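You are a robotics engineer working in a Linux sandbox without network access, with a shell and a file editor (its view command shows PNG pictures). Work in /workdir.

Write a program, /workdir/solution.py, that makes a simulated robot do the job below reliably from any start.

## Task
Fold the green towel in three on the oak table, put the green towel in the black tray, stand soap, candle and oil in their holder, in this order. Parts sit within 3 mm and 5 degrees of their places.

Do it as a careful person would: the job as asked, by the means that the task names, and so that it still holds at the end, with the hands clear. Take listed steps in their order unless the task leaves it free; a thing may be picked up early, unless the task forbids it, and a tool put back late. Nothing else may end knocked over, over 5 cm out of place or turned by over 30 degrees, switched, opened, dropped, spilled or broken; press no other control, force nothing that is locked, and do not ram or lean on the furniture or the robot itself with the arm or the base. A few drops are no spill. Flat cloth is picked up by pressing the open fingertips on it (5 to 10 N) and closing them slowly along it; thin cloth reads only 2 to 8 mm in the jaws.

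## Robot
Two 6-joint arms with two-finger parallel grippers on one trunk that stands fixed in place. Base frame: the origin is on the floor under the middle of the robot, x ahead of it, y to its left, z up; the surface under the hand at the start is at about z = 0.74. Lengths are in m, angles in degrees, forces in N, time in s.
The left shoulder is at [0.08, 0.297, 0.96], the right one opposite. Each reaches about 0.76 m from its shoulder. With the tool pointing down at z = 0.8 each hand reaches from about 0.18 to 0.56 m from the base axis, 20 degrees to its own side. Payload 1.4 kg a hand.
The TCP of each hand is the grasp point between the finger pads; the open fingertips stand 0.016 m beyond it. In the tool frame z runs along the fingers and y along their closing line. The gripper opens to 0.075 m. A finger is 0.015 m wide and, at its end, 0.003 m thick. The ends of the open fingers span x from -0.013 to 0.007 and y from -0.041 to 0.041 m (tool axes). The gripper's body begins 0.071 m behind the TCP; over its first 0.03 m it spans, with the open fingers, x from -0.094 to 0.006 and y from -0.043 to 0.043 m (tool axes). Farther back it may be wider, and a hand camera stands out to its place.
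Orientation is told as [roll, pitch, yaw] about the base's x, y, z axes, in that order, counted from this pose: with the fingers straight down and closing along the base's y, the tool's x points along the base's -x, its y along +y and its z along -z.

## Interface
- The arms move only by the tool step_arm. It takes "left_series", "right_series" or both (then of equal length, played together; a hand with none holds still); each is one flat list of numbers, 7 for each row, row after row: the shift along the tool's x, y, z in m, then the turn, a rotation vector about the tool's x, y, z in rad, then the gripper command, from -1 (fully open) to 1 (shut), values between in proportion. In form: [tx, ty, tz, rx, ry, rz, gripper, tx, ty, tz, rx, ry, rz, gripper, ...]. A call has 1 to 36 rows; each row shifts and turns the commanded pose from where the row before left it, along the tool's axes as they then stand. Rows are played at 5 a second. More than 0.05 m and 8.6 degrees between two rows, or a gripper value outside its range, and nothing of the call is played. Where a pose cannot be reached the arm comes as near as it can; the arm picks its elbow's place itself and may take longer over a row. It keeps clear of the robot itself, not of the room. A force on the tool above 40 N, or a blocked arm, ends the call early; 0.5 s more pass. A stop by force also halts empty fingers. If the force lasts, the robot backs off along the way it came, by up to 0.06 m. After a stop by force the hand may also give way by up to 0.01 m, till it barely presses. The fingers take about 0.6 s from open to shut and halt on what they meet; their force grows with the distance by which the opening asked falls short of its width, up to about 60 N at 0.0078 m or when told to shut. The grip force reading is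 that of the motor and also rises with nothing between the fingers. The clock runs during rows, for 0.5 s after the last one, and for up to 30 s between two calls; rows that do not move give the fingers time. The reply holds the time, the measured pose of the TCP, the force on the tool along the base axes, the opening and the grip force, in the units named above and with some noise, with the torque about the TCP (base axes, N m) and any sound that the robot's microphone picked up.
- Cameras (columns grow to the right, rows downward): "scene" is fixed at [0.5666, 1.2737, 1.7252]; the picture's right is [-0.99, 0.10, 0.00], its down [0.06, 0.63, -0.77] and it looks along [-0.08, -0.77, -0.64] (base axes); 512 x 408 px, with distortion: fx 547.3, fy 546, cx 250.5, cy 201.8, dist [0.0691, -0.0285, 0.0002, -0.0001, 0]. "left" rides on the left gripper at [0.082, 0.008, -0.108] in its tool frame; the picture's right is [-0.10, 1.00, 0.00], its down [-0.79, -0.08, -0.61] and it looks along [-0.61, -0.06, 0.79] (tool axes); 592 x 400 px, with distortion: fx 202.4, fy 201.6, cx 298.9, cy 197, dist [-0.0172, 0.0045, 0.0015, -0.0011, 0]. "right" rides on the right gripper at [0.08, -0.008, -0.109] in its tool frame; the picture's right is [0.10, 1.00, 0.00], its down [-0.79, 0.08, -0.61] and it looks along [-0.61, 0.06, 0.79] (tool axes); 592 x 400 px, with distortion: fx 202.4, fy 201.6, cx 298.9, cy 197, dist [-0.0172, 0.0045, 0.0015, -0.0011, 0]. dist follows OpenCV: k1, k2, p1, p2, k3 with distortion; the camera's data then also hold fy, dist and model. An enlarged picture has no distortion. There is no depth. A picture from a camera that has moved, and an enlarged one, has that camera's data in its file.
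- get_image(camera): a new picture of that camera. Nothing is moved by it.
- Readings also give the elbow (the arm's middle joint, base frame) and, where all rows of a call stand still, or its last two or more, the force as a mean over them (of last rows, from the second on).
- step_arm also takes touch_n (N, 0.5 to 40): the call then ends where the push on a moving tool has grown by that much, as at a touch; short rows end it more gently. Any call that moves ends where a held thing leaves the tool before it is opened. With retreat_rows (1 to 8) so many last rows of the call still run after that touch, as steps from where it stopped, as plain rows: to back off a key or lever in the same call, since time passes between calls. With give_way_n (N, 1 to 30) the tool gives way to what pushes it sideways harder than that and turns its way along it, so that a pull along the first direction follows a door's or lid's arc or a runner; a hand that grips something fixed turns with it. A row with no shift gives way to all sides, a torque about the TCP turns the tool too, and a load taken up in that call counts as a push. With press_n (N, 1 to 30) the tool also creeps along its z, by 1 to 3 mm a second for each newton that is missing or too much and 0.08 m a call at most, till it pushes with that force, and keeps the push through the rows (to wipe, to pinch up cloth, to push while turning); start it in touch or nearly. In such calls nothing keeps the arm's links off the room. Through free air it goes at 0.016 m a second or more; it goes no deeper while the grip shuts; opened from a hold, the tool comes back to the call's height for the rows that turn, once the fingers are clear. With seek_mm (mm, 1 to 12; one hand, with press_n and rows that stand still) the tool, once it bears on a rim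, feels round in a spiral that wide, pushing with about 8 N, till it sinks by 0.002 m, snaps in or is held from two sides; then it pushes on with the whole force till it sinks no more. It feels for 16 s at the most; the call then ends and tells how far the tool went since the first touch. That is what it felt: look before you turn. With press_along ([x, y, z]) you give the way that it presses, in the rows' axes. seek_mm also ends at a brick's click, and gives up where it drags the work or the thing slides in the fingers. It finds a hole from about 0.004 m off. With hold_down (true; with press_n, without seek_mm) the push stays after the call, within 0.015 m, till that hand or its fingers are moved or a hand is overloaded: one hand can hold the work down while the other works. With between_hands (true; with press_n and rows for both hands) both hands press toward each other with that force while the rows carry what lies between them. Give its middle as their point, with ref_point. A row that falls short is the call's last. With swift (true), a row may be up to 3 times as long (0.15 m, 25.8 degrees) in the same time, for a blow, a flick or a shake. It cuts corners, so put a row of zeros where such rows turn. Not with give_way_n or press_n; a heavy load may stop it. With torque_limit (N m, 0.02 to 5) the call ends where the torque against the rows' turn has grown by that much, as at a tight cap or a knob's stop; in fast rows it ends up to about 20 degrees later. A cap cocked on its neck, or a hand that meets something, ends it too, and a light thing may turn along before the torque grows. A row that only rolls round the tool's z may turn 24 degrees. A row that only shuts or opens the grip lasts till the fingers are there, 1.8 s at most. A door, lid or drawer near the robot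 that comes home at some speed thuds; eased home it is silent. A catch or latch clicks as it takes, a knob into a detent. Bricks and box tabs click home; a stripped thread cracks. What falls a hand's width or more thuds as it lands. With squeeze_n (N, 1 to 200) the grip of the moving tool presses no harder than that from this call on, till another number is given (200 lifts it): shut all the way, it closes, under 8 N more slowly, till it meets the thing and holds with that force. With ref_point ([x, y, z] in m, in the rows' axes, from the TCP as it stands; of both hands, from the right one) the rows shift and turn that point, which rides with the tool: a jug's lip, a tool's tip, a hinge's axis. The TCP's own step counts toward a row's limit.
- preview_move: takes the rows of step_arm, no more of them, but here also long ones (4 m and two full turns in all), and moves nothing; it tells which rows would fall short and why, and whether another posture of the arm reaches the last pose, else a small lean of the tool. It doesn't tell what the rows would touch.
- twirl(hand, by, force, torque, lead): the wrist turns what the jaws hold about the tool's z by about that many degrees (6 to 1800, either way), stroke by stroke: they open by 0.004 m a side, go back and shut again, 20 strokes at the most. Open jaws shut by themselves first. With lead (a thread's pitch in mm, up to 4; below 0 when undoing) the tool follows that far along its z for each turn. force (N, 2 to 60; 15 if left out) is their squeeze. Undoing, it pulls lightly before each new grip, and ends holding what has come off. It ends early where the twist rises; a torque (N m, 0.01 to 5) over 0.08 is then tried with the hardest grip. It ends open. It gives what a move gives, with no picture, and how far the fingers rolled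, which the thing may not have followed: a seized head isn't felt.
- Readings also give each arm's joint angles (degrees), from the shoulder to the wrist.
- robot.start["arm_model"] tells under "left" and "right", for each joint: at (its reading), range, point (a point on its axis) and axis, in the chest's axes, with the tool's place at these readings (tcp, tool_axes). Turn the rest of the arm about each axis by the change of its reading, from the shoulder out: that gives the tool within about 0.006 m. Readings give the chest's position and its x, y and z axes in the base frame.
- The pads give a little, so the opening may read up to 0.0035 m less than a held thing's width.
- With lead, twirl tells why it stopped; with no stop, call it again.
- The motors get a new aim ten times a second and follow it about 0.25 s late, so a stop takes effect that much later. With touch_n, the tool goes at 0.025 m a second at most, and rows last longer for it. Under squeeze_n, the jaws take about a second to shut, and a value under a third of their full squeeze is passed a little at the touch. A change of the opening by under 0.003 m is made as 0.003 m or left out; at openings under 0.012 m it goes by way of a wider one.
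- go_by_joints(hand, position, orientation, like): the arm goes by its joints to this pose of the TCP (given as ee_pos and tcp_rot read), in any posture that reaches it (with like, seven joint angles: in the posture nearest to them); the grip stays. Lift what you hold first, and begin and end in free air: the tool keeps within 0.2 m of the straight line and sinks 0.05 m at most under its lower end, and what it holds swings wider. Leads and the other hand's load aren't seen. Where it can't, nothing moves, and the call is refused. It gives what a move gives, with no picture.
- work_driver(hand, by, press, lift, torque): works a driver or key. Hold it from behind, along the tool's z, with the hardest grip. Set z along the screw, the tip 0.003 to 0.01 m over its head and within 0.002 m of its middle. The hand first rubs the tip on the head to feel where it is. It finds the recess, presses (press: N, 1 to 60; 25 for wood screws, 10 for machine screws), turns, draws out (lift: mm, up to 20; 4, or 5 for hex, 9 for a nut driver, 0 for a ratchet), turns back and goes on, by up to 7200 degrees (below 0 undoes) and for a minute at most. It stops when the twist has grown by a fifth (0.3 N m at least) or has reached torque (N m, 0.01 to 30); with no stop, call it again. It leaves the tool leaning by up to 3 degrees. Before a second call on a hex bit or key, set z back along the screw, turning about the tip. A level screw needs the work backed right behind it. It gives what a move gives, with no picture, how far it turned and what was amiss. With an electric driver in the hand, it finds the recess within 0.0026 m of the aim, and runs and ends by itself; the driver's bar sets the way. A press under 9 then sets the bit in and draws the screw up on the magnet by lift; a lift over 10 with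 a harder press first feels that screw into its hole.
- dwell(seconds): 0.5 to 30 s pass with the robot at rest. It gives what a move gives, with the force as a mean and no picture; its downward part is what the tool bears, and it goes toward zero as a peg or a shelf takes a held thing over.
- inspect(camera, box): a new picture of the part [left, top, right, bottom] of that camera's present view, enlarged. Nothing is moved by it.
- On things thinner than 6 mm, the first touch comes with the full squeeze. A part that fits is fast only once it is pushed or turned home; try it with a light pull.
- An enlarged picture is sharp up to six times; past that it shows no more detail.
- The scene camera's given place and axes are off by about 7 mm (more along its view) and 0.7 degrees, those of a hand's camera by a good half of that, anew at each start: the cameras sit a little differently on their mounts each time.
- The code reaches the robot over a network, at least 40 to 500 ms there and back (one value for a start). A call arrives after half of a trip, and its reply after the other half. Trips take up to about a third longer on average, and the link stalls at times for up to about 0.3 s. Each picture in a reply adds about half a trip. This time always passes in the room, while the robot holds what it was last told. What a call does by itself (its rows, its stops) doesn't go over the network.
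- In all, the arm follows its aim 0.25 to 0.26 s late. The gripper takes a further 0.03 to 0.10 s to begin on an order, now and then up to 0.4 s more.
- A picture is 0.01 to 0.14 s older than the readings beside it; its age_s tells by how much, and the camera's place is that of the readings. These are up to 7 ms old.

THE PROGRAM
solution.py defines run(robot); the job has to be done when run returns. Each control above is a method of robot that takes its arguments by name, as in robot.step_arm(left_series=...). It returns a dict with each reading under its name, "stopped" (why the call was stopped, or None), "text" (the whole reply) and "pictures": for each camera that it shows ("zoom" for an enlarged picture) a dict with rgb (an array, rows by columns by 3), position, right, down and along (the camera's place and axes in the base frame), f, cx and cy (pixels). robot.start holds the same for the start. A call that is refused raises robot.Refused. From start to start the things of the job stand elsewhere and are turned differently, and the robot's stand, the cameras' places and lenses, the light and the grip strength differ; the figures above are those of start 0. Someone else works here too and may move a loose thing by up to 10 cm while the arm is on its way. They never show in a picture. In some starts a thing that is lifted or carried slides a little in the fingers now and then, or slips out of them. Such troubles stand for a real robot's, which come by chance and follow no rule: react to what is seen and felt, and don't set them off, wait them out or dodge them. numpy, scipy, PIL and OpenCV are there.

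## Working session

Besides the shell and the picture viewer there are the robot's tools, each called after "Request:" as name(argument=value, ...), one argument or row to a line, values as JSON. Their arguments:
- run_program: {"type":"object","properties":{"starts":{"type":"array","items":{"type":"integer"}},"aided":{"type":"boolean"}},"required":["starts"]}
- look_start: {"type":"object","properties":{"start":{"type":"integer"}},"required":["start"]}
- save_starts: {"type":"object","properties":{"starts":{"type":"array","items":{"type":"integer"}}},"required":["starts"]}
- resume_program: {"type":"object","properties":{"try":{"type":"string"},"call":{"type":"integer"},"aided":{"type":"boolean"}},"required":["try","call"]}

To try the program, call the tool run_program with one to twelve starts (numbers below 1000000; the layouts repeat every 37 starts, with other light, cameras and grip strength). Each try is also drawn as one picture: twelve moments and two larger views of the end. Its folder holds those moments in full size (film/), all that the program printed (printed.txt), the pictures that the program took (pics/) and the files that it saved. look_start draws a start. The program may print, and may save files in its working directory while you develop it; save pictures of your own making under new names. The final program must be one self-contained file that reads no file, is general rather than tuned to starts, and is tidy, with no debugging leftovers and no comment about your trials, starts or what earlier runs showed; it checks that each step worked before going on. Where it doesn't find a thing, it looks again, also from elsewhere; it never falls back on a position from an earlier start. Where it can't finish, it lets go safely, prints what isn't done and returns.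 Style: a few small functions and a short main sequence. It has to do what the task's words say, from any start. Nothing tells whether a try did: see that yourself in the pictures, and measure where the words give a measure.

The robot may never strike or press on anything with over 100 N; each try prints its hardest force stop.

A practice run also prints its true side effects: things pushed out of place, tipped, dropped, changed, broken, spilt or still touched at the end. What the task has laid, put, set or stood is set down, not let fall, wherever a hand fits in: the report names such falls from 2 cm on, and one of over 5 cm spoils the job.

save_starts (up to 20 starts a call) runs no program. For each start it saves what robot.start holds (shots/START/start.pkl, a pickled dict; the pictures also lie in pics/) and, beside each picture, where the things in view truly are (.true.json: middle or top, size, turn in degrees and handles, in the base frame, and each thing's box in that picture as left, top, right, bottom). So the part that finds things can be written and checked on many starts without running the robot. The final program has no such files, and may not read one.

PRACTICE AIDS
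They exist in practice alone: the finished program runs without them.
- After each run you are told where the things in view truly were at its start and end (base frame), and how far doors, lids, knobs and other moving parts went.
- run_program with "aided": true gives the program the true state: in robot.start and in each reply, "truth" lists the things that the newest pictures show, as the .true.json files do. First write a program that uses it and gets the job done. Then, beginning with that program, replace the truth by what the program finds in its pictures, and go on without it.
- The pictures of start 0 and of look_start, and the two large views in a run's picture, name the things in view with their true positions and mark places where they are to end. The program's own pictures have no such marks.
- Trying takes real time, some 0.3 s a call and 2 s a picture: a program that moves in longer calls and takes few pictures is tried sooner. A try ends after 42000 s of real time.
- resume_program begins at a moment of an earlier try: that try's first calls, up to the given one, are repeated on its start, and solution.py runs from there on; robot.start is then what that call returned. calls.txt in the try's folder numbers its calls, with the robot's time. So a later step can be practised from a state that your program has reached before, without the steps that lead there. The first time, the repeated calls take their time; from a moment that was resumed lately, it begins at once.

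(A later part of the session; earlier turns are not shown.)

```bash
cd /workdir; cat runs/006_start0/log.txt | cut -c1-600; ls runs/006_start0/pics; python -c "
from PIL import Image
import glob
fs=sorted(glob.glob('runs/006_start0/pics/*.png'))[3:]
W=Image.new('RGB',(592*3,450*3))
for k,f in enumerate(fs):
    im=Image.open(f);print(f,im.size);im.thumbnail((592,450));W.paste(im,(592*(k%3),450*(k//3)))
W.save('tmp/a.png')
"
```

```text
cmd [0.3 0.4 1. ] [-0.  0.  0.] got [0.2982, 0.4013, 1.0014] [0.6, 0.4, 0.2] F [-3.6, -2.7, -1.7] w 0.0751 0.0 None t 1.6 real 1.5 []
cmd [ 0.35 -0.05  0.88] [-0.  0. -0.] got [0.3494, -0.0506, 0.8797] [0.2, -0.1, 0.0] F [-1.6, -1.4, 0.6] w 0.0751 0.1 None t 3.0 real 1.3 []
4.70 times; it has an f, cx and cy of its own 0.5920162200927734
{'position': array([0.5666, 1.2737, 1.7252]), 'right': array([-0.9948,  0.1015,  0.    ]), 'down': array([ 0.0646,  0.6329, -0.7715]), 'along': array([-0.0783, -0.7675, -0.6362]), 'f': 2574.5, 'cx': 392.0, 'cy': 250.9, 'age_s': 0.017, 'rgb': (410, 512, 3)} dict_keys(['stopped', 'text', '4.70 times; it has an f, cx and cy of its own', 'truth', 'pictures'])
1.97 times; it has an f, cx and cy of its own 1.1377816200256348
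{'position': array([ 0.2695, -0.0597,  0.9884]), 'right': array([-0.0985,  0.9951,  0.0042]), 'down': array([0.7861, 0.0752, 0.6135]), 'along': array([ 0.6102,  0.0637, -0.7897]), 'f': 398.8, 'cx': 293.2, 'cy': 194.0, 'age_s': 0.037, 'rgb': (399, 592, 3)}
cmd [0.436 0.08  0.85 ] [ 0.  0. 45.] got [0.4129, 0.038, 0.8601] [0.8, -3.6, 27.2] F [-3.7, -4.2, -1.0] w 0.0489 0.1 None t 5.0 real 1.4 []
cmd [0.436 0.08  0.79 ] [ 0.  0. 45.] got [0.4013, 0.0284, 0.7984] [-0.1, 0.2, 27.1] F [7.2, 7.4, -1.6] w 0.0489 0.1 None t 6.0 real 1.0 []
cmd [0.436 0.08  0.74 ] [ 0.  0. 45.] got [0.4007, 0.0281, 0.7916] [0.0, 0.0, 27.2] F [-1.8, -0.8, -1.4] w 0.0489 0.1 stopped in row 4 (right hand): the force on the tool changed by as much as was asked; the commanded pose now lies on the row's line, as far along as the tool got t 7.6 real 3.1 []
cmd [0.4007 0.0281 0.7916] [ 0.   0.  27.2] got [0.401, 0.0278, 0.7679] [0.2, -0.1, 27.4] F [-2.5, -1.4, 0.6] w 0.0 44.7 None t 10.4 real 8.2 []
elbow: [0.257, -0.1199, 1.0541]
right joints allow a turn about the tool's z of: [100.0, -130.0]
chest position: [-0.0, -0.0001, 0.9601]
chest axes: [[1.0, 0.0, 0.0], [0.0, 1.0, 0.0], [0.0, 0.0, 1.0]]
cmd [0.436 0.03  0.95 ] [ 0.2 -0.1 27.4] got [0.4163, 0.031, 0.8329] [0.3, -1.4, 27.4] F [0.0, -0.5, -0.6] w 0.0 44.3 None t 11.8 real 4.5 []
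cmd [ 0.5  -0.02  1.35] [ 30. -90.   0.] got [0.4753, -0.0222, 1.2352] [149.5, -89.9, -119.6] F [1.0, 2.3, 1.3] w 0.0 44.9 None t 15.3 real 3.7 []
{'name': 'green towel', 'centre': [0.533, 0.028, 0.768], 'corners': [[0.414, 0.083, 0.757], [0.449, -0.052, 0.763], [0.664, -0.047, 0.743], [0.644, 0.045, 0.743]], 'top_z': 0.815, 'own_corners': [[0.426, 0.092, 0.748], [0.53, 0.086, 0.743], [0.664, -0.047, 0.743], [0.528, 0.089, 0.749]], 'lies_open': 0.19}
000_left.json
000_left.png
000_right.json
000_right.png
000_scene.json
000_scene.png
003_right.json
003_right.png
004_zoom.json
004_zoom.png
005_zoom.json
005_zoom.png
009_right.json
009_right.png
012_right.json
012_right.png
015_scene.json
015_scene.png
017_scene.json
017_scene.png
018_right.json
018_right.png
runs/006_start0/pics/003_right.png (592, 400)
runs/006_start0/pics/004_zoom.png (512, 410)
runs/006_start0/pics/005_zoom.png (592, 399)
runs/006_start0/pics/009_right.png (592, 400)
runs/006_start0/pics/012_right.png (592, 400)
runs/006_start0/pics/015_scene.png (512, 408)
runs/006_start0/pics/017_scene.png (512, 408)
runs/006_start0/pics/018_right.png (592, 400)
```

View /workdir/tmp/a.png

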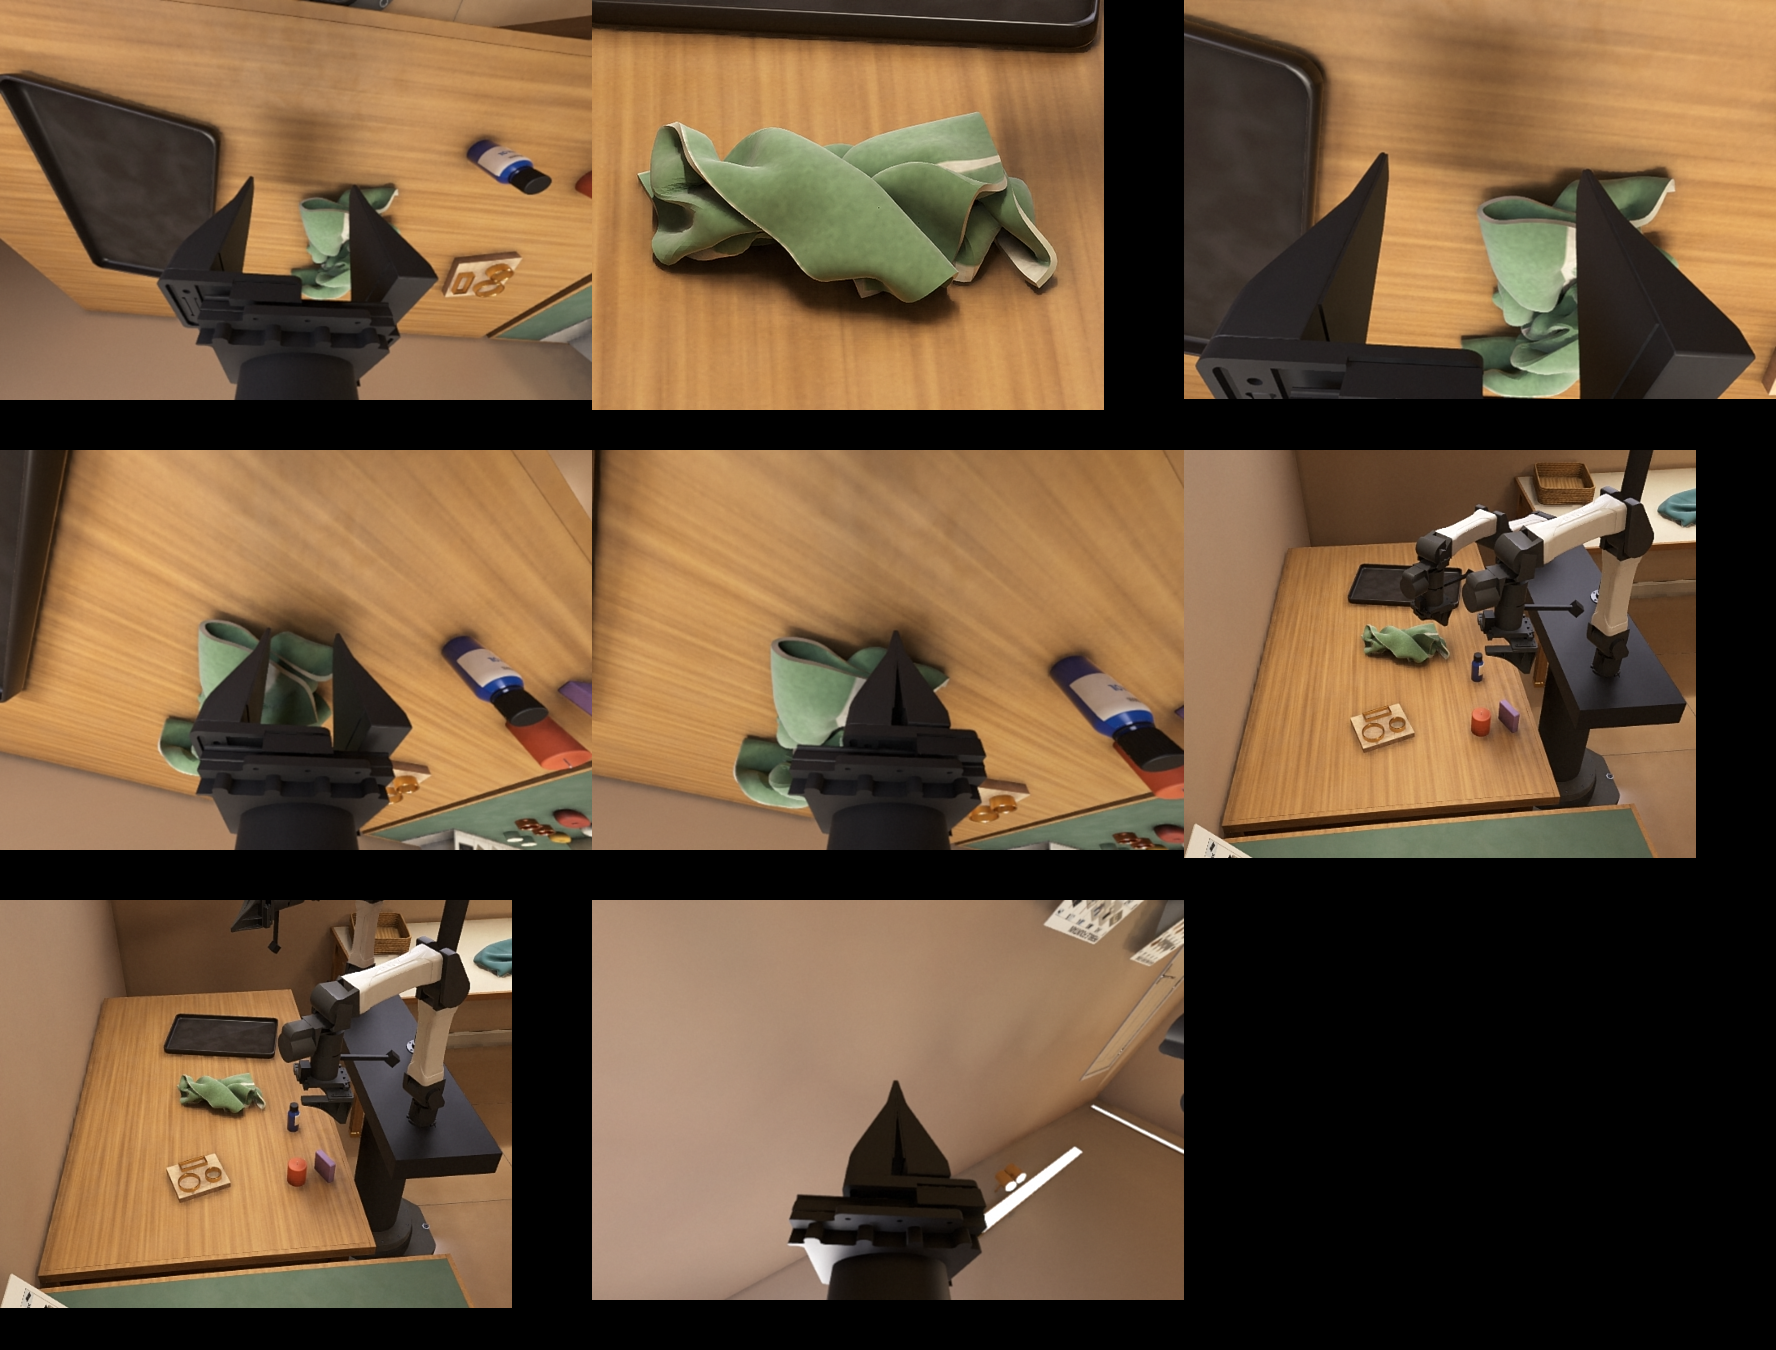

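```bash
cd /workdir; cat > dev/base.py <<'EOF'
import numpy as np
import cv2
from scipy import ndimage, optimize
from scipy.spatial.transform import Rotation

TABLE = 0.74
DOWN = np.diag([-1.0, 1.0, -1.0])
UP = np.array([0.0, 0.0, 1.0])
SIDE = {"left": 1.0, "right": -1.0}
TIP = 0.016


def unit(v):
    v = np.asarray(v, float)
    return v / max(np.linalg.norm(v), 1e-12)


def heading(angle):
    return np.array([np.cos(angle), np.sin(angle), 0.0])


def azimuth(v):
    return float(np.arctan2(v[1], v[0]))


def wrap(angle, period=2 * np.pi):
    return (angle + period / 2) % period - period / 2


def at(xy, z):
    return np.array([xy[0], xy[1], z], float)


def turn(vector):
    return Rotation.from_rotvec(vector).as_matrix()


def turn_between(a, b):
    return Rotation.from_matrix(a.T @ b).as_rotvec()


def tool(yaw, tilt=0.0, toward=None):
    """Tool axes: fingers down, turned by yaw, then leaning by tilt so that they point toward an azimuth."""
    toward = yaw if toward is None else toward
    return turn(tilt * heading(toward - np.pi / 2)) @ turn(yaw * UP) @ DOWN


def shoulder(name):
    return np.array([0.06, 0.3 * SIDE[name], 0.96])


def joint_margin(name, p, R):
    """Degrees to the nearest joint limit or to the stretched arm; below zero if the pose is out of reach."""
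    w = p + R @ [-0.044, 0.0, -0.1663] - shoulder(name)
    q1 = azimuth(w)
    M = turn(-q1 * UP) @ R
    q5 = np.arcsin(np.clip(M[1, 2], -1, 1))
    pitch = np.arctan2(-M[0, 2], -M[2, 2])
    q6 = np.arctan2(-M[1, 0], M[1, 1])
    r = np.hypot(w[0], w[1]) - 0.02 + 0.074 * np.sin(pitch)
    h = w[2] + 0.074 * np.cos(pitch)
    upper, fore = 0.264, 0.25224
    c = (r * r + h * h - upper ** 2 - fore ** 2) / (2 * upper * fore)
    if abs(c) >= 1:
        return -30.0 - 100 * (abs(c) - 1)
    bend = np.arccos(c)
    q2 = np.degrees(np.arctan2(r, h) - np.arctan2(fore * np.sin(bend), upper + fore * c))
    q3 = np.degrees(bend) + 13.76
    q4 = wrap(180 + np.degrees(pitch) - q2 - q3, 360)
    return min(140 - abs(np.degrees(q1)), q2 + 60, 118 - q2, np.degrees(bend) - 15, 160 - q3,
               88 - abs(q4), 88 - abs(np.degrees(q5)), 118 - abs(np.degrees(q6)))


class Camera:
    """A picture with its pinhole model."""

    def __init__(self, picture):
        self.rgb = np.ascontiguousarray(picture["rgb"])
        self.p = np.array(picture["position"], float)
        self.R = Rotation.from_matrix(np.column_stack([picture[k] for k in ("right", "down", "along")])).as_matrix()
        self.K = np.array([[picture["f"], 0, picture["cx"]], [0, picture.get("fy", picture["f"]), picture["cy"]], [0, 0, 1]], float)
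        self.dist = np.array(picture.get("dist", np.zeros(5)), float)

    def pixels(self, points):
        points = np.asarray(points, float)
        local = (points - self.p) @ self.R
        x, y = np.moveaxis(local[..., :2] / np.maximum(local[..., 2:], 1e-3), -1, 0)
        k1, k2, p1, p2, k3 = self.dist
        r2 = np.minimum(x * x + y * y, 4.0)
        gain = 1 + r2 * (k1 + r2 * (k2 + r2 * k3))
        u = x * gain + 2 * p1 * x * y + p2 * (r2 + 2 * x * x)
        v = y * gain + 2 * p2 * x * y + p1 * (r2 + 2 * y * y)
        return np.stack([self.K[0, 0] * u + self.K[0, 2], self.K[1, 1] * v + self.K[1, 2]], -1)

    def rays(self, pixels):
        pixels = np.asarray(pixels, float)
        flat = cv2.undistortPoints(pixels.reshape(-1, 1, 2), self.K, self.dist).reshape(-1, 2)
        return (np.column_stack([flat, np.ones(len(flat))]) @ self.R.T).reshape(pixels.shape[:-1] + (3,))

    def on_plane(self, pixels, z=TABLE):
        d = self.rays(pixels)
        return self.p + d * (z - self.p[2]) / np.minimum(d[..., 2:], -1e-3)
EOF
cat > dev/exp.py <<'EOF'

import time, pickle, sys, traceback
np.set_printoptions(precision=4, suppress=True, linewidth=200)
def rot_of(rpy): return Rotation.from_euler('xyz', rpy, degrees=True).as_matrix() @ DOWN
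rad = np.radians
class H:
    def __init__(s, robot, name):
        s.robot, s.name = robot, name
        s.sync(robot.start); s.g = 1 if robot.start[name + '_grip_force'] > 5 else 1 - 2 * min(robot.start[name + '_grip_width'] / 0.075, 1)
    def sync(s, r):
        s.p = np.array(r[s.name + '_ee_pos']); s.R = rot_of(r[s.name + '_tcp_rot'])
    def count(s, p, R=None, step=0.03):
        R = s.R if R is None else R
        return int(max(1, np.ceil(np.linalg.norm(p - s.p) / step), np.ceil(np.linalg.norm(turn_between(s.R, R)) / 0.14)))
    def rows(s, p, R=None, g=None, step=0.03, hold=0, n=None):
        R = s.R if R is None else R
        if g is not None: s.g = g
        p = np.array(p, float)
        w = turn_between(s.R, R)
        n = n or s.count(p, R, step)
        d = (p - s.p) / n
        out = []; m = 99
        for i in range(n):
            out += list(s.R.T @ d) + list(w / n) + [s.g]
            s.R = s.R @ turn(w / n)
            m = min(m, joint_margin(s.name, s.p + d * (i + 1), s.R))
        if m < 0: print('MARGIN', s.name, m)
        out += [0, 0, 0, 0, 0, 0, s.g] * hold
        s.p = p
        return [float(v) for v in out]
    def report(s, r, t):
        print(s.name, 'cmd', s.p, 'got', r[s.name + '_ee_pos'], 'rerr %.1f' % np.degrees(np.linalg.norm(turn_between(s.R, rot_of(r[s.name + '_tcp_rot'])))), 'F', r[s.name + '_ft_force'], 'w', r[s.name + '_grip_width'], r[s.name + '_grip_force'], (r['stopped'] or '')[:70], 't', r['time'], 'real %.1f' % (time.time() - t), [l for l in r['text'].split('\n') if not l.startswith(('left', 'right', 'chest', 'time', 'stopped'))])
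    def go(s, p, R=None, g=None, step=0.03, hold=0, **kw):
        t = time.time()
        r = s.robot.step_arm(**{s.name + '_series': s.rows(p, R, g, step, hold)}, **kw)
        s.report(r, t)
        if r['stopped'] or 'press_n' in kw: s.sync(r)
        return r
def both(L, pl, Rl, R, pr, Rr, step=0.03, g=None, hold=0, **kw):
    t = time.time()
    n = max(L.count(pl, Rl, step), R.count(pr, Rr, step))
    r = L.robot.step_arm(left_series=L.rows(pl, Rl, g, n=n, hold=hold), right_series=R.rows(pr, Rr, g, n=n, hold=hold), **kw)
    L.report(r, t); R.report(r, t)
    if r['stopped']: L.sync(r); R.sync(r)
    return r
def lean(name, p, yaw=None, want=8, t0=0):
    az = azimuth(p - shoulder(name))
    for t in range(t0, 100, 3):
        R = tool(az if yaw is None else yaw, rad(t), az)
        if joint_margin(name, p, R) >= want: return R
    print('UNREACH', name, p); return R
def towel(r):
    return [t for t in r['truth'] if t['name'] == 'green towel'][0]
def snap(robot, z=0.78, size=0.38, c=None):
    cam = Camera(SCENE[0]) if SCENE else None
    if cam is None:
        r = robot.get_image(camera='scene'); SCENE.append(r['pictures']['scene']); cam = Camera(SCENE[0])
    if c is None: c = LAST[0]
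    u = cam.pixels(c); h = size * cam.K[0, 0] / np.linalg.norm(c - cam.p)
    b = [max(0, u[0] - h), max(0, u[1] - h * .8), min(511, u[0] + h), min(407, u[1] + h * .8)]
    r = robot.inspect(camera='scene', box=[int(v) for v in b])
    try:
        t = towel(r); print('TOWEL', t['centre'], t['own_corners'], t['lies_open'], t['top_z'])
    except Exception: pass
    return r
SCENE = []; LAST = [np.array([0.5, 0, 0.78])]
def run(robot):
    sys.stdout = open('log.txt', 'w', buffering=1)
    try: main(robot)
    except Exception: traceback.print_exc(file=sys.stdout); print('EXC', file=sys.stderr)
EOF
cat > dev/sheet.py <<'EOF'
import sys,glob,os
from PIL import Image, ImageDraw
# usage: sheet.py rundir [first last] [cols] [w]
d=sys.argv[1]
if not os.path.isdir(d): d=sorted(glob.glob('/workdir/runs/*'),key=os.path.getmtime)[-1] if d=='last' else glob.glob(f'/workdir/runs/{int(d):03d}_*')[0]
a=int(sys.argv[2]) if len(sys.argv)>2 else 1
b=int(sys.argv[3]) if len(sys.argv)>3 else 99999
cols=int(sys.argv[4]) if len(sys.argv)>4 else 3
w=int(sys.argv[5]) if len(sys.argv)>5 else 512
fs=[f for f in sorted(glob.glob(d+'/pics/*.png'),key=lambda f:int(os.path.basename(f).split('_')[0])) if a<=int(os.path.basename(f).split('_')[0])<=b]
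h=int(w*0.8)
W=Image.new('RGB',(w*min(cols,len(fs)),h*((len(fs)+cols-1)//cols)))
for k,f in enumerate(fs):
    im=Image.open(f).convert('RGB');im.thumbnail((w,h));ImageDraw.Draw(im).text((3,3),os.path.basename(f)[:-4],fill=(255,255,0));W.paste(im,(w*(k%cols),h*(k//cols)))
W.save('/workdir/tmp/a.png');print(d,len(fs))
EOF
cat > dev/e1.py <<'EOF'
def main(robot):
    L, R = H(robot, 'left'), H(robot, 'right')
    c = np.array(towel(robot.start)['own_corners'])
    L.go([0.25, 0.5, 1.0], tool(0.5))
    p = c[0] + [0.012, -0.012, 0]
    Rg = lean('right', at(p, 0.756), rad(45), 15)
    R.go(at(p, 0.85), Rg, g=-0.3)
    R.go(at(p, 0.785))
    robot.get_image(camera='right')
    R.go(at(p, 0.74), step=0.005, touch_n=6)
    R.go(R.p, g=1, hold=8, press_n=6)
    robot.get_image(camera='right')
    R.go([p[0], p[1] - 0.05, 0.95])
    snap(robot, c=np.array([.5, 0, .85]))
    R.go([0.5, -0.02, 1.15], lean('right', np.array([0.5, -0.02, 1.15])))
    snap(robot, c=np.array([.5, 0, .95]))
    R.go([0.5, -0.02, 1.36], lean('right', np.array([0.5, -0.02, 1.36])))
    snap(robot, c=np.array([.5, 0, 1.05]))
    robot.get_image(camera='right')
    L.go([0.25, 0.4, 1.0], tool(-1.0, rad(10)))
    robot.get_image(camera='left')
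EOF
cat dev/base.py dev/exp.py dev/e1.py > solution.py
python - <<'EOF'
exec(open('/workdir/dev/base.py').read())
import pickle
for i in [0,1,4]:
  d=pickle.load(open(f'/workdir/shots/{i}/start.pkl','rb'))
  for h in SIDE:
    print(joint_margin(h,np.array(d[h+'_ee_pos']),Rotation.from_euler('xyz',d[h+'_tcp_rot'],degrees=True).as_matrix()@DOWN),d[h+'_joint angles'])
print(tool(0,0.5))
EOF
```

```text
5.650290228276617 [7.8, 2.6, 0.0, 95.1, 82.4, 90.2, 7.8]
12.675581993207885 [46.8, 22.6, 0.0, 81.9, 75.3, 89.8, 46.7]
17.48450641093234 [-44.2, 3.9, 0.0, 105.2, 70.6, 90.4, -44.1]
13.130491825313129 [34.3, 21.5, 0.0, 83.5, 74.8, 89.8, 34.2]
11.334775051308611 [-26.7, 5.0, 0.0, 98.0, 76.6, 90.5, -26.5]
8.132097540599148 [13.3, 9.5, 0.0, 90.5, 79.9, 89.7, 13.1]
[[-8.77582562e-01 -7.49590619e-18  4.79425539e-01]
 [ 7.49590619e-18  1.00000000e+00  2.93563476e-17]
 [-4.79425539e-01  2.93563476e-17 -8.77582562e-01]]
```

Request:
run_program(
  starts=[0],
  aided=true,
)

```text
start 0: the program ran to its end; ended at 21 s after 17 calls; force stops 0; side effects: none; picture: runs/007_start0/film.png
truly, at the start (base frame, m): green towel middle [0.533, 0.028, 0.769], its own corners [[0.424, 0.092, 0.748], [0.53, 0.086, 0.743], [0.664, -0.047, 0.743], [0.528, 0.089, 0.75]], 19% lying open; oak table top [0.585, -0.03, 0.74], turned 90.0 degrees; guest tray top [0.512, -0.304, 0.745], turned -101.0 degrees; stone holder middle [0.608, 0.337, 0.755], turned -162.0 degrees; guest soap middle [0.3, 0.351, 0.77], turned -65.0 degrees; votive candle middle [0.37, 0.362, 0.767], turned -71.0 degrees; bath oil middle [0.349, 0.174, 0.782], turned -77.0 degrees; black tray middle [0.512, -0.304, 0.751], turned -101.0 degrees
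truly, at the end (base frame, m): green towel middle [0.533, 0.034, 0.765], its own corners [[0.422, 0.092, 0.748], [0.528, 0.085, 0.742], [0.655, -0.047, 0.746], [0.519, 0.085, 0.747]], 21% lying open; guest tray top [0.512, -0.304, 0.745], turned -101.0 degrees; stone holder middle [0.608, 0.337, 0.755], turned -162.0 degrees; guest soap middle [0.3, 0.351, 0.77], turned -65.0 degrees; votive candle middle [0.37, 0.362, 0.767], turned -71.0 degrees; bath oil middle [0.349, 0.174, 0.782], turned -77.0 degrees
```

```bash
cd /workdir; python dev/sheet.py last; cat $(ls -td runs/* | head -1)/log.txt
```

```text
/workdir/runs/007_start0 8
left cmd [0.25 0.5  1.  ] got [0.2491, 0.4997, 1.0004] rerr 0.2 F [-2.8, -4.1, -1.7] w 0.0751 0.0  t 2.4 real 2.4 []
MARGIN right -1.3363342607094424
right cmd [0.436 0.08  0.85 ] got [0.4363, 0.0799, 0.8492] rerr 0.4 F [-5.0, -4.9, -0.8] w 0.0489 0.1  t 4.6 real 2.2 []
right cmd [0.436 0.08  0.785] got [0.436, 0.0803, 0.7866] rerr 0.4 F [-5.4, -5.7, 1.8] w 0.0489 0.0  t 5.8 real 2.9 []
right cmd [0.436 0.08  0.74 ] got [0.4363, 0.0807, 0.7859] rerr 0.3 F [-4.7, -3.6, 0.9] w 0.0489 0.0 stopped in row 2 (right hand): the force on the tool changed by as muc t 7.1 real 4.1 []
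right cmd [0.4363 0.0807 0.7859] got [0.4399, 0.0853, 0.7625] rerr 0.4 F [7.0, 7.1, 0.2] w 0.0 44.7  t 9.9 real 9.8 []
MARGIN right -11.589380545085325
right cmd [0.436 0.03  0.95 ] got [0.4369, 0.0286, 0.9484] rerr 0.2 F [-4.7, -4.1, -0.4] w 0.0 44.6  t 12.3 real 6.8 []
TOWEL [0.533, 0.034, 0.765] [[0.422, 0.092, 0.748], [0.528, 0.085, 0.742], [0.655, -0.047, 0.746], [0.519, 0.085, 0.747]] 0.21 0.811
right cmd [ 0.5  -0.02  1.15] got [0.5014, -0.0217, 1.1465] rerr 0.3 F [0.1, -0.5, -1.2] w 0.0 44.6  t 14.9 real 2.0 []
TOWEL [0.533, 0.034, 0.765] [[0.422, 0.092, 0.748], [0.528, 0.085, 0.742], [0.655, -0.047, 0.746], [0.519, 0.085, 0.747]] 0.21 0.811
right cmd [ 0.5  -0.02  1.36] got [0.5019, -0.0222, 1.3582] rerr 0.6 F [-4.0, -1.7, -5.4] w 0.0 44.7  t 17.2 real 2.0 []
TOWEL [0.533, 0.034, 0.765] [[0.422, 0.092, 0.748], [0.528, 0.085, 0.742], [0.655, -0.047, 0.746], [0.519, 0.085, 0.747]] 0.21 0.811
left cmd [0.25 0.4  1.  ] got [0.2502, 0.4002, 1.0] rerr 0.7 F [1.5, 2.7, 1.7] w 0.0751 0.0  t 20.4 real 2.7 []
```

View /workdir/tmp/a.png

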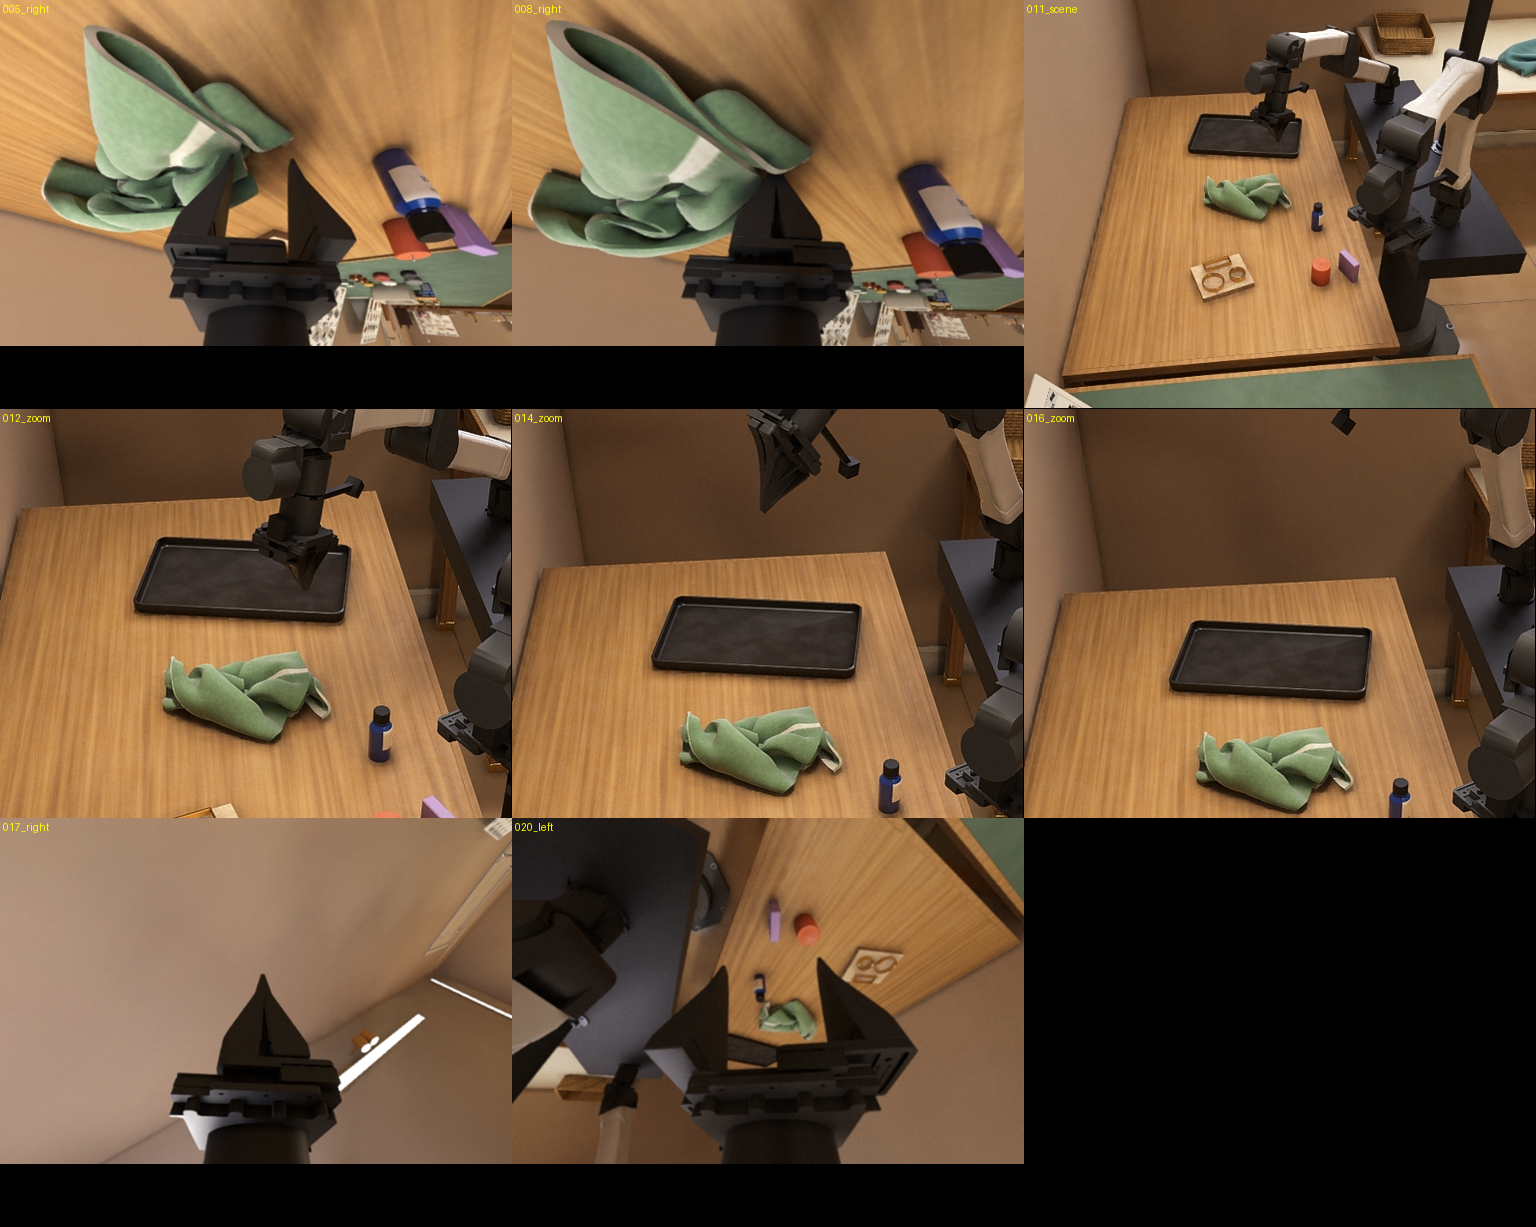

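```bash
cd /workdir; cat >> dev/exp.py <<'EOF'
def pinch(h, p, Rg, g0=-0.2, press=7, pic=False):
    h.go(at(p, 0.84), Rg, g=g0)
    h.go(at(p, 0.765), step=0.015)
    if pic: h.robot.get_image(camera=h.name)
    gs = [g0] * 7 + list(np.linspace(g0, 1, 7)) + [1]
    t = time.time()
    r = h.robot.step_arm(**{h.name + '_series': [float(v) for g in gs for v in [0, 0, 0, 0, 0, 0, g]]}, press_n=press)
    h.g = 1; h.report(r, t); h.sync(r)
    if pic: h.robot.get_image(camera=h.name)
    return r
EOF
cat > dev/e1.py <<'EOF'
def main(robot):
    L, R = H(robot, 'left'), H(robot, 'right')
    c = np.array(towel(robot.start)['own_corners'])
    L.go([0.25, 0.5, 1.0], tool(0.5))
    p = c[0] + [0.0, -0.012, 0]
    Rg = lean('right', at(p, 0.84), rad(45), 8)
    pinch(R, p, Rg, pic=True)
    R.go([p[0], p[1] - 0.05, 0.95], lean('right', np.array([p[0], p[1] - 0.05, 0.95])))
    snap(robot, c=np.array([.5, 0, .85]))
    R.go([0.5, -0.02, 1.15], lean('right', np.array([0.5, -0.02, 1.15])))
    snap(robot, c=np.array([.5, 0, .95]))
    R.go([0.5, -0.02, 1.36], lean('right', np.array([0.5, -0.02, 1.36])))
    snap(robot, c=np.array([.5, 0, 1.05]))
    L.go([0.25, 0.4, 1.0], tool(-1.0, rad(30)))
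    robot.get_image(camera='left')
EOF
cat dev/base.py dev/exp.py dev/e1.py > solution.py
```

```text
(no output)
```

Request:
run_program(
  starts=[0],
  aided=true,
)

```text
start 0: the program ran to its end; ended at 31 s after 15 calls; force stops 0; side effects: guest towel is still touched; picture: runs/008_start0/film.png
truly, at the start (base frame, m): green towel middle [0.533, 0.028, 0.769], its own corners [[0.424, 0.092, 0.748], [0.53, 0.086, 0.743], [0.664, -0.047, 0.743], [0.528, 0.089, 0.75]], 19% lying open; oak table top [0.585, -0.03, 0.74], turned 90.0 degrees; guest tray top [0.512, -0.304, 0.745], turned -101.0 degrees; stone holder middle [0.608, 0.337, 0.755], turned -162.0 degrees; guest soap middle [0.3, 0.351, 0.77], turned -65.0 degrees; votive candle middle [0.37, 0.362, 0.767], turned -71.0 degrees; bath oil middle [0.349, 0.174, 0.782], turned -77.0 degrees; black tray middle [0.512, -0.304, 0.751], turned -101.0 degrees
truly, at the end (base frame, m): green towel middle [0.533, -0.01, 1.056], its own corners [[0.521, -0.012, 1.345], [0.561, -0.028, 1.063], [0.575, -0.06, 0.781], [0.493, -0.009, 0.904]], 11% lying open; oak table top [0.585, -0.03, 0.74], turned 90.0 degrees; guest tray top [0.512, -0.304, 0.745], turned -101.0 degrees; stone holder middle [0.608, 0.337, 0.755], turned -162.0 degrees; guest soap middle [0.3, 0.351, 0.77], turned -65.0 degrees; votive candle middle [0.37, 0.362, 0.767], turned -71.0 degrees; bath oil middle [0.349, 0.174, 0.782], turned -77.0 degrees
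```

```bash
cd /workdir; python dev/sheet.py last; cat $(ls -td runs/* | head -1)/log.txt
```

```text
/workdir/runs/008_start0 7
left cmd [0.25 0.5  1.  ] got [0.2491, 0.4997, 1.0004] rerr 0.2 F [-2.8, -4.1, -1.7] w 0.0751 0.0  t 2.4 real 2.3 []
right cmd [0.424 0.08  0.84 ] got [0.4243, 0.0803, 0.8404] rerr 0.5 F [-6.8, -6.8, -0.9] w 0.0451 0.1  t 4.6 real 2.2 []
right cmd [0.424 0.08  0.765] got [0.4246, 0.0803, 0.7698] rerr 0.5 F [1.1, 0.7, 6.6] w 0.0451 0.0  t 6.2 real 4.4 []
right cmd [0.424 0.08  0.765] got [0.4285, 0.0812, 0.7659] rerr 0.9 F [-2.6, -3.1, 7.2] w 0.0084 8.7  t 20.4 real 65.4 []
right cmd [0.424 0.03  0.95 ] got [0.4243, 0.0291, 0.9423] rerr 0.7 F [-5.7, -4.7, -2.9] w 0.0035 53.3  t 22.6 real 7.4 []
TOWEL [0.527, 0.033, 0.785] [[0.434, 0.033, 0.926], [0.529, 0.085, 0.742], [0.656, -0.047, 0.745], [0.524, 0.089, 0.744]] 0.21 0.926
right cmd [ 0.5  -0.02  1.15] got [0.5011, -0.0223, 1.1381] rerr 1.4 F [4.9, 3.7, 4.1] w 0.0035 53.4  t 25.1 real 7.6 []
TOWEL [0.536, 0.007, 0.866] [[0.515, -0.013, 1.127], [0.51, 0.016, 0.838], [0.677, -0.024, 0.755], [0.498, 0.08, 0.743]] 0.18 1.127
right cmd [ 0.5  -0.02  1.36] got [0.5058, -0.0233, 1.3469] rerr 1.8 F [-4.1, -3.3, -7.2] w 0.0035 53.1  t 27.5 real 7.7 []
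TOWEL [0.535, -0.009, 1.056] [[0.521, -0.012, 1.345], [0.562, -0.025, 1.063], [0.575, -0.052, 0.781], [0.499, -0.015, 0.907]] 0.11 1.345
left cmd [0.25 0.4  1.  ] got [0.25, 0.4009, 0.9995] rerr 0.2 F [1.3, 2.8, 1.1] w 0.0751 0.0  t 30.7 real 9.1 []
```

View /workdir/tmp/a.png

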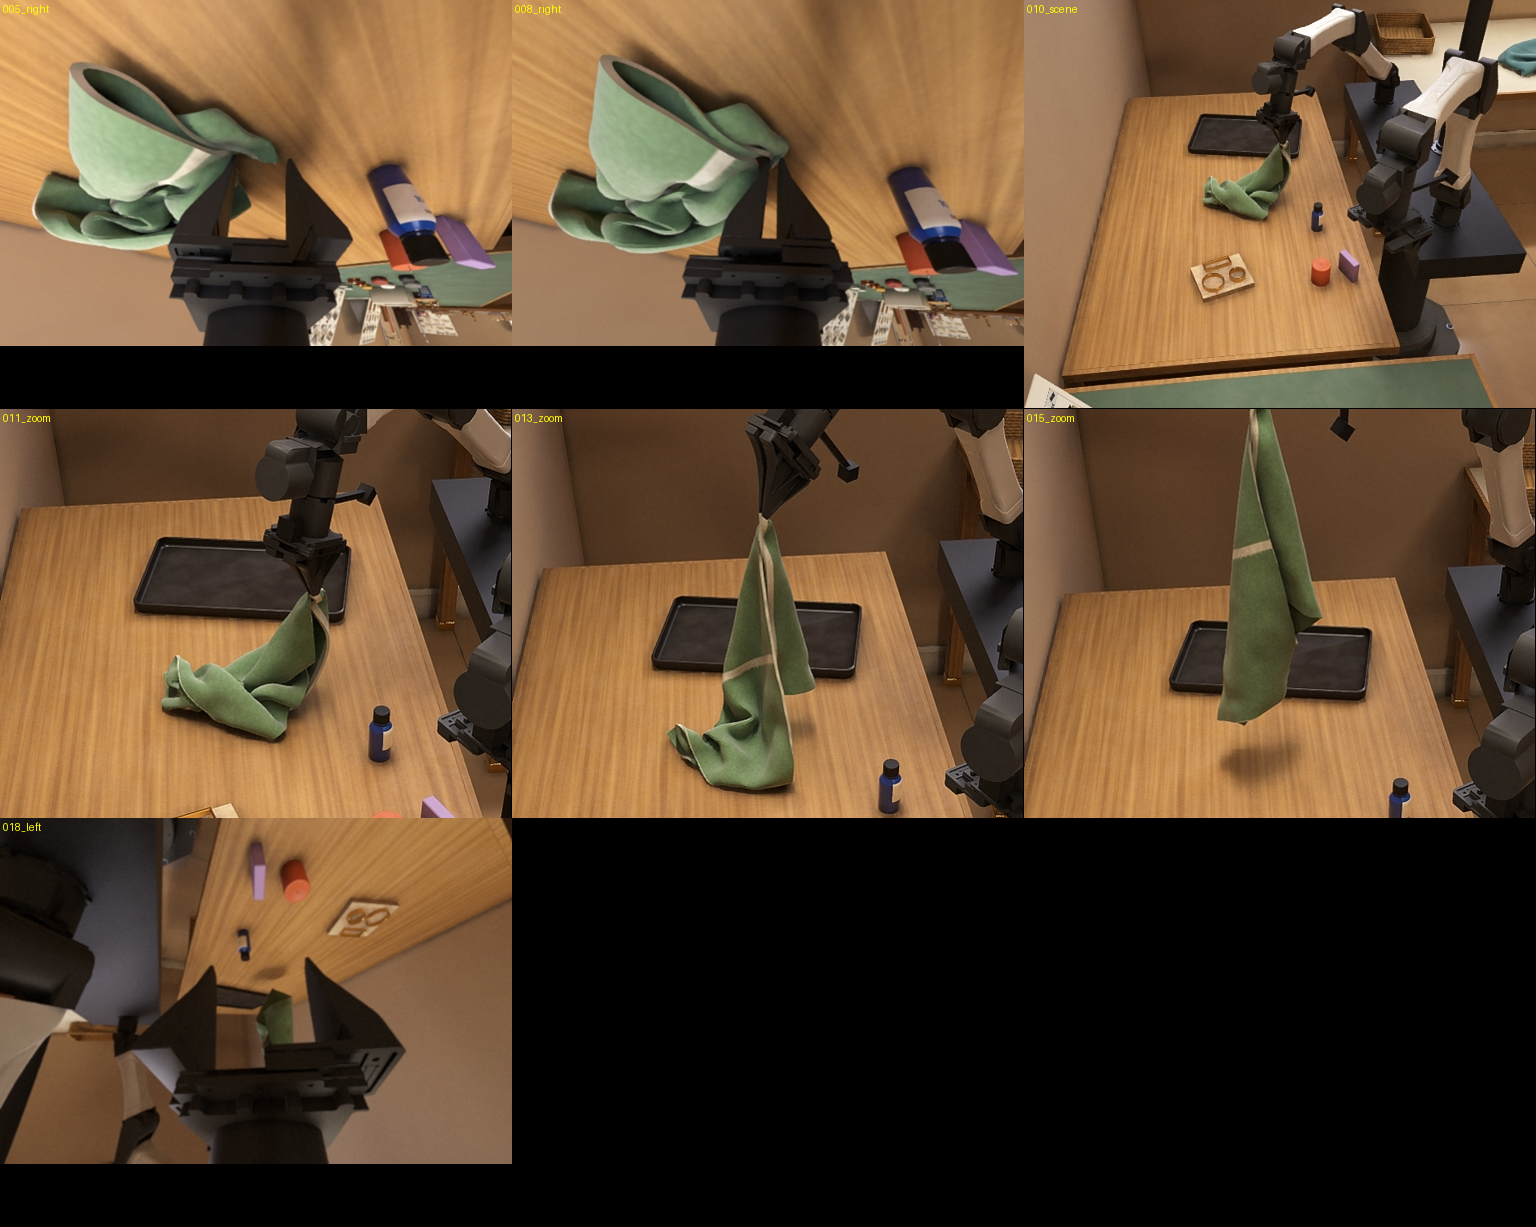

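```bash
cd /workdir
cat > dev/e1.py <<'EOF'
def main(robot):
    L, R = H(robot, 'left'), H(robot, 'right')
    R.g = 1; L.g = -1
    r = R.go(R.p + [-0.08, 0, -0.1], hold=3)
    r = snap(robot, c=np.array([.45, 0, 1.0]))
    c = np.array(towel(r)['own_corners'])
    d = unit(at(c[1] - shoulder('left'), 0))
    Rg = tool(azimuth(d), rad(80))
    p = c[1] + [0, 0, 0.02]
    L.go(p - d * 0.25 + [0, 0, 0.05], Rg)
    robot.get_image(camera='left')
    robot.inspect(camera='left', box=[200, 20, 400, 220])
    L.go(p - d * 0.12 + [0.05, 0.1, 0.0], tool(azimuth(d) - 0.5, rad(80)))
    robot.get_image(camera='left')
    L.go(p - d * 0.1, Rg)
    robot.get_image(camera='left')
    snap(robot, c=np.array([.45, 0, 1.0]))
EOF
cat dev/base.py dev/exp.py dev/e1.py > solution.py; cat runs/008_start0/calls.txt | tail -4
```

```text
12 27.5 s step_arm
13 27.6 s inspect
14 30.7 s step_arm
15 30.9 s get_image
```

Request:
resume_program(
  try="008_start0",
  call=14,
  aided=true,
)

```text
start 0: the program ran to its end; ended at 40 s after 11 calls; force stops 0; side effects: guest towel is still touched; picture: runs/009_start0/film.png
truly, at the start (base frame, m): green towel middle [0.533, 0.028, 0.769], its own corners [[0.424, 0.092, 0.748], [0.53, 0.086, 0.743], [0.664, -0.047, 0.743], [0.528, 0.089, 0.75]], 19% lying open; oak table top [0.585, -0.03, 0.74], turned 90.0 degrees; guest tray top [0.512, -0.304, 0.745], turned -101.0 degrees; stone holder middle [0.608, 0.337, 0.755], turned -162.0 degrees; guest soap middle [0.3, 0.351, 0.77], turned -65.0 degrees; votive candle middle [0.37, 0.362, 0.767], turned -71.0 degrees; bath oil middle [0.349, 0.174, 0.782], turned -77.0 degrees; black tray middle [0.512, -0.304, 0.751], turned -101.0 degrees
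truly, at the end (base frame, m): green towel middle [0.458, -0.01, 0.954], its own corners [[0.442, -0.012, 1.242], [0.484, -0.025, 0.959], [0.557, -0.086, 0.743], [0.413, 0.006, 0.799]], 16% lying open; oak table top [0.585, -0.03, 0.74], turned 90.0 degrees; guest tray top [0.512, -0.304, 0.745], turned -101.0 degrees; stone holder middle [0.608, 0.337, 0.755], turned -162.0 degrees; guest soap middle [0.3, 0.351, 0.77], turned -65.0 degrees; votive candle middle [0.37, 0.362, 0.767], turned -71.0 degrees; bath oil middle [0.349, 0.174, 0.782], turned -77.0 degrees; black tray middle [0.512, -0.304, 0.751], turned -101.0 degrees
```

```bash
cd /workdir; python dev/sheet.py last; cat $(ls -td runs/* | head -1)/log.txt
```

```text
/workdir/runs/009_start0 7
right cmd [ 0.4258 -0.0234  1.2471] got [0.4258, -0.021, 1.2447] rerr 0.3 F [0.9, 0.4, 0.3] w 0.0035 53.1  t 33.0 real 6.8 []
TOWEL [0.457, -0.012, 0.954] [[0.442, -0.012, 1.242], [0.482, -0.029, 0.96], [0.557, -0.086, 0.743], [0.41, -0.016, 0.801]] 0.15 1.242
left cmd [0.2848 0.1247 1.03  ] got [0.2841, 0.1238, 1.0319] rerr 0.2 F [1.3, 0.8, 1.5] w 0.0751 0.0  t 35.9 real 7.8 []
left cmd [0.4374 0.1448 0.98  ] got [0.4373, 0.1436, 0.9819] rerr 0.5 F [-3.8, -1.3, 0.1] w 0.0751 0.0  t 38.1 real 5.6 []
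left cmd [0.4031 0.0325 0.98  ] got [0.4035, 0.0321, 0.9799] rerr 0.2 F [-4.0, 1.8, 0.6] w 0.0751 0.1  t 39.8 real 5.0 []
TOWEL [0.456, -0.01, 0.954] [[0.442, -0.012, 1.242], [0.479, -0.03, 0.96], [0.557, -0.086, 0.743], [0.41, 0.006, 0.799]] 0.15 1.242
```

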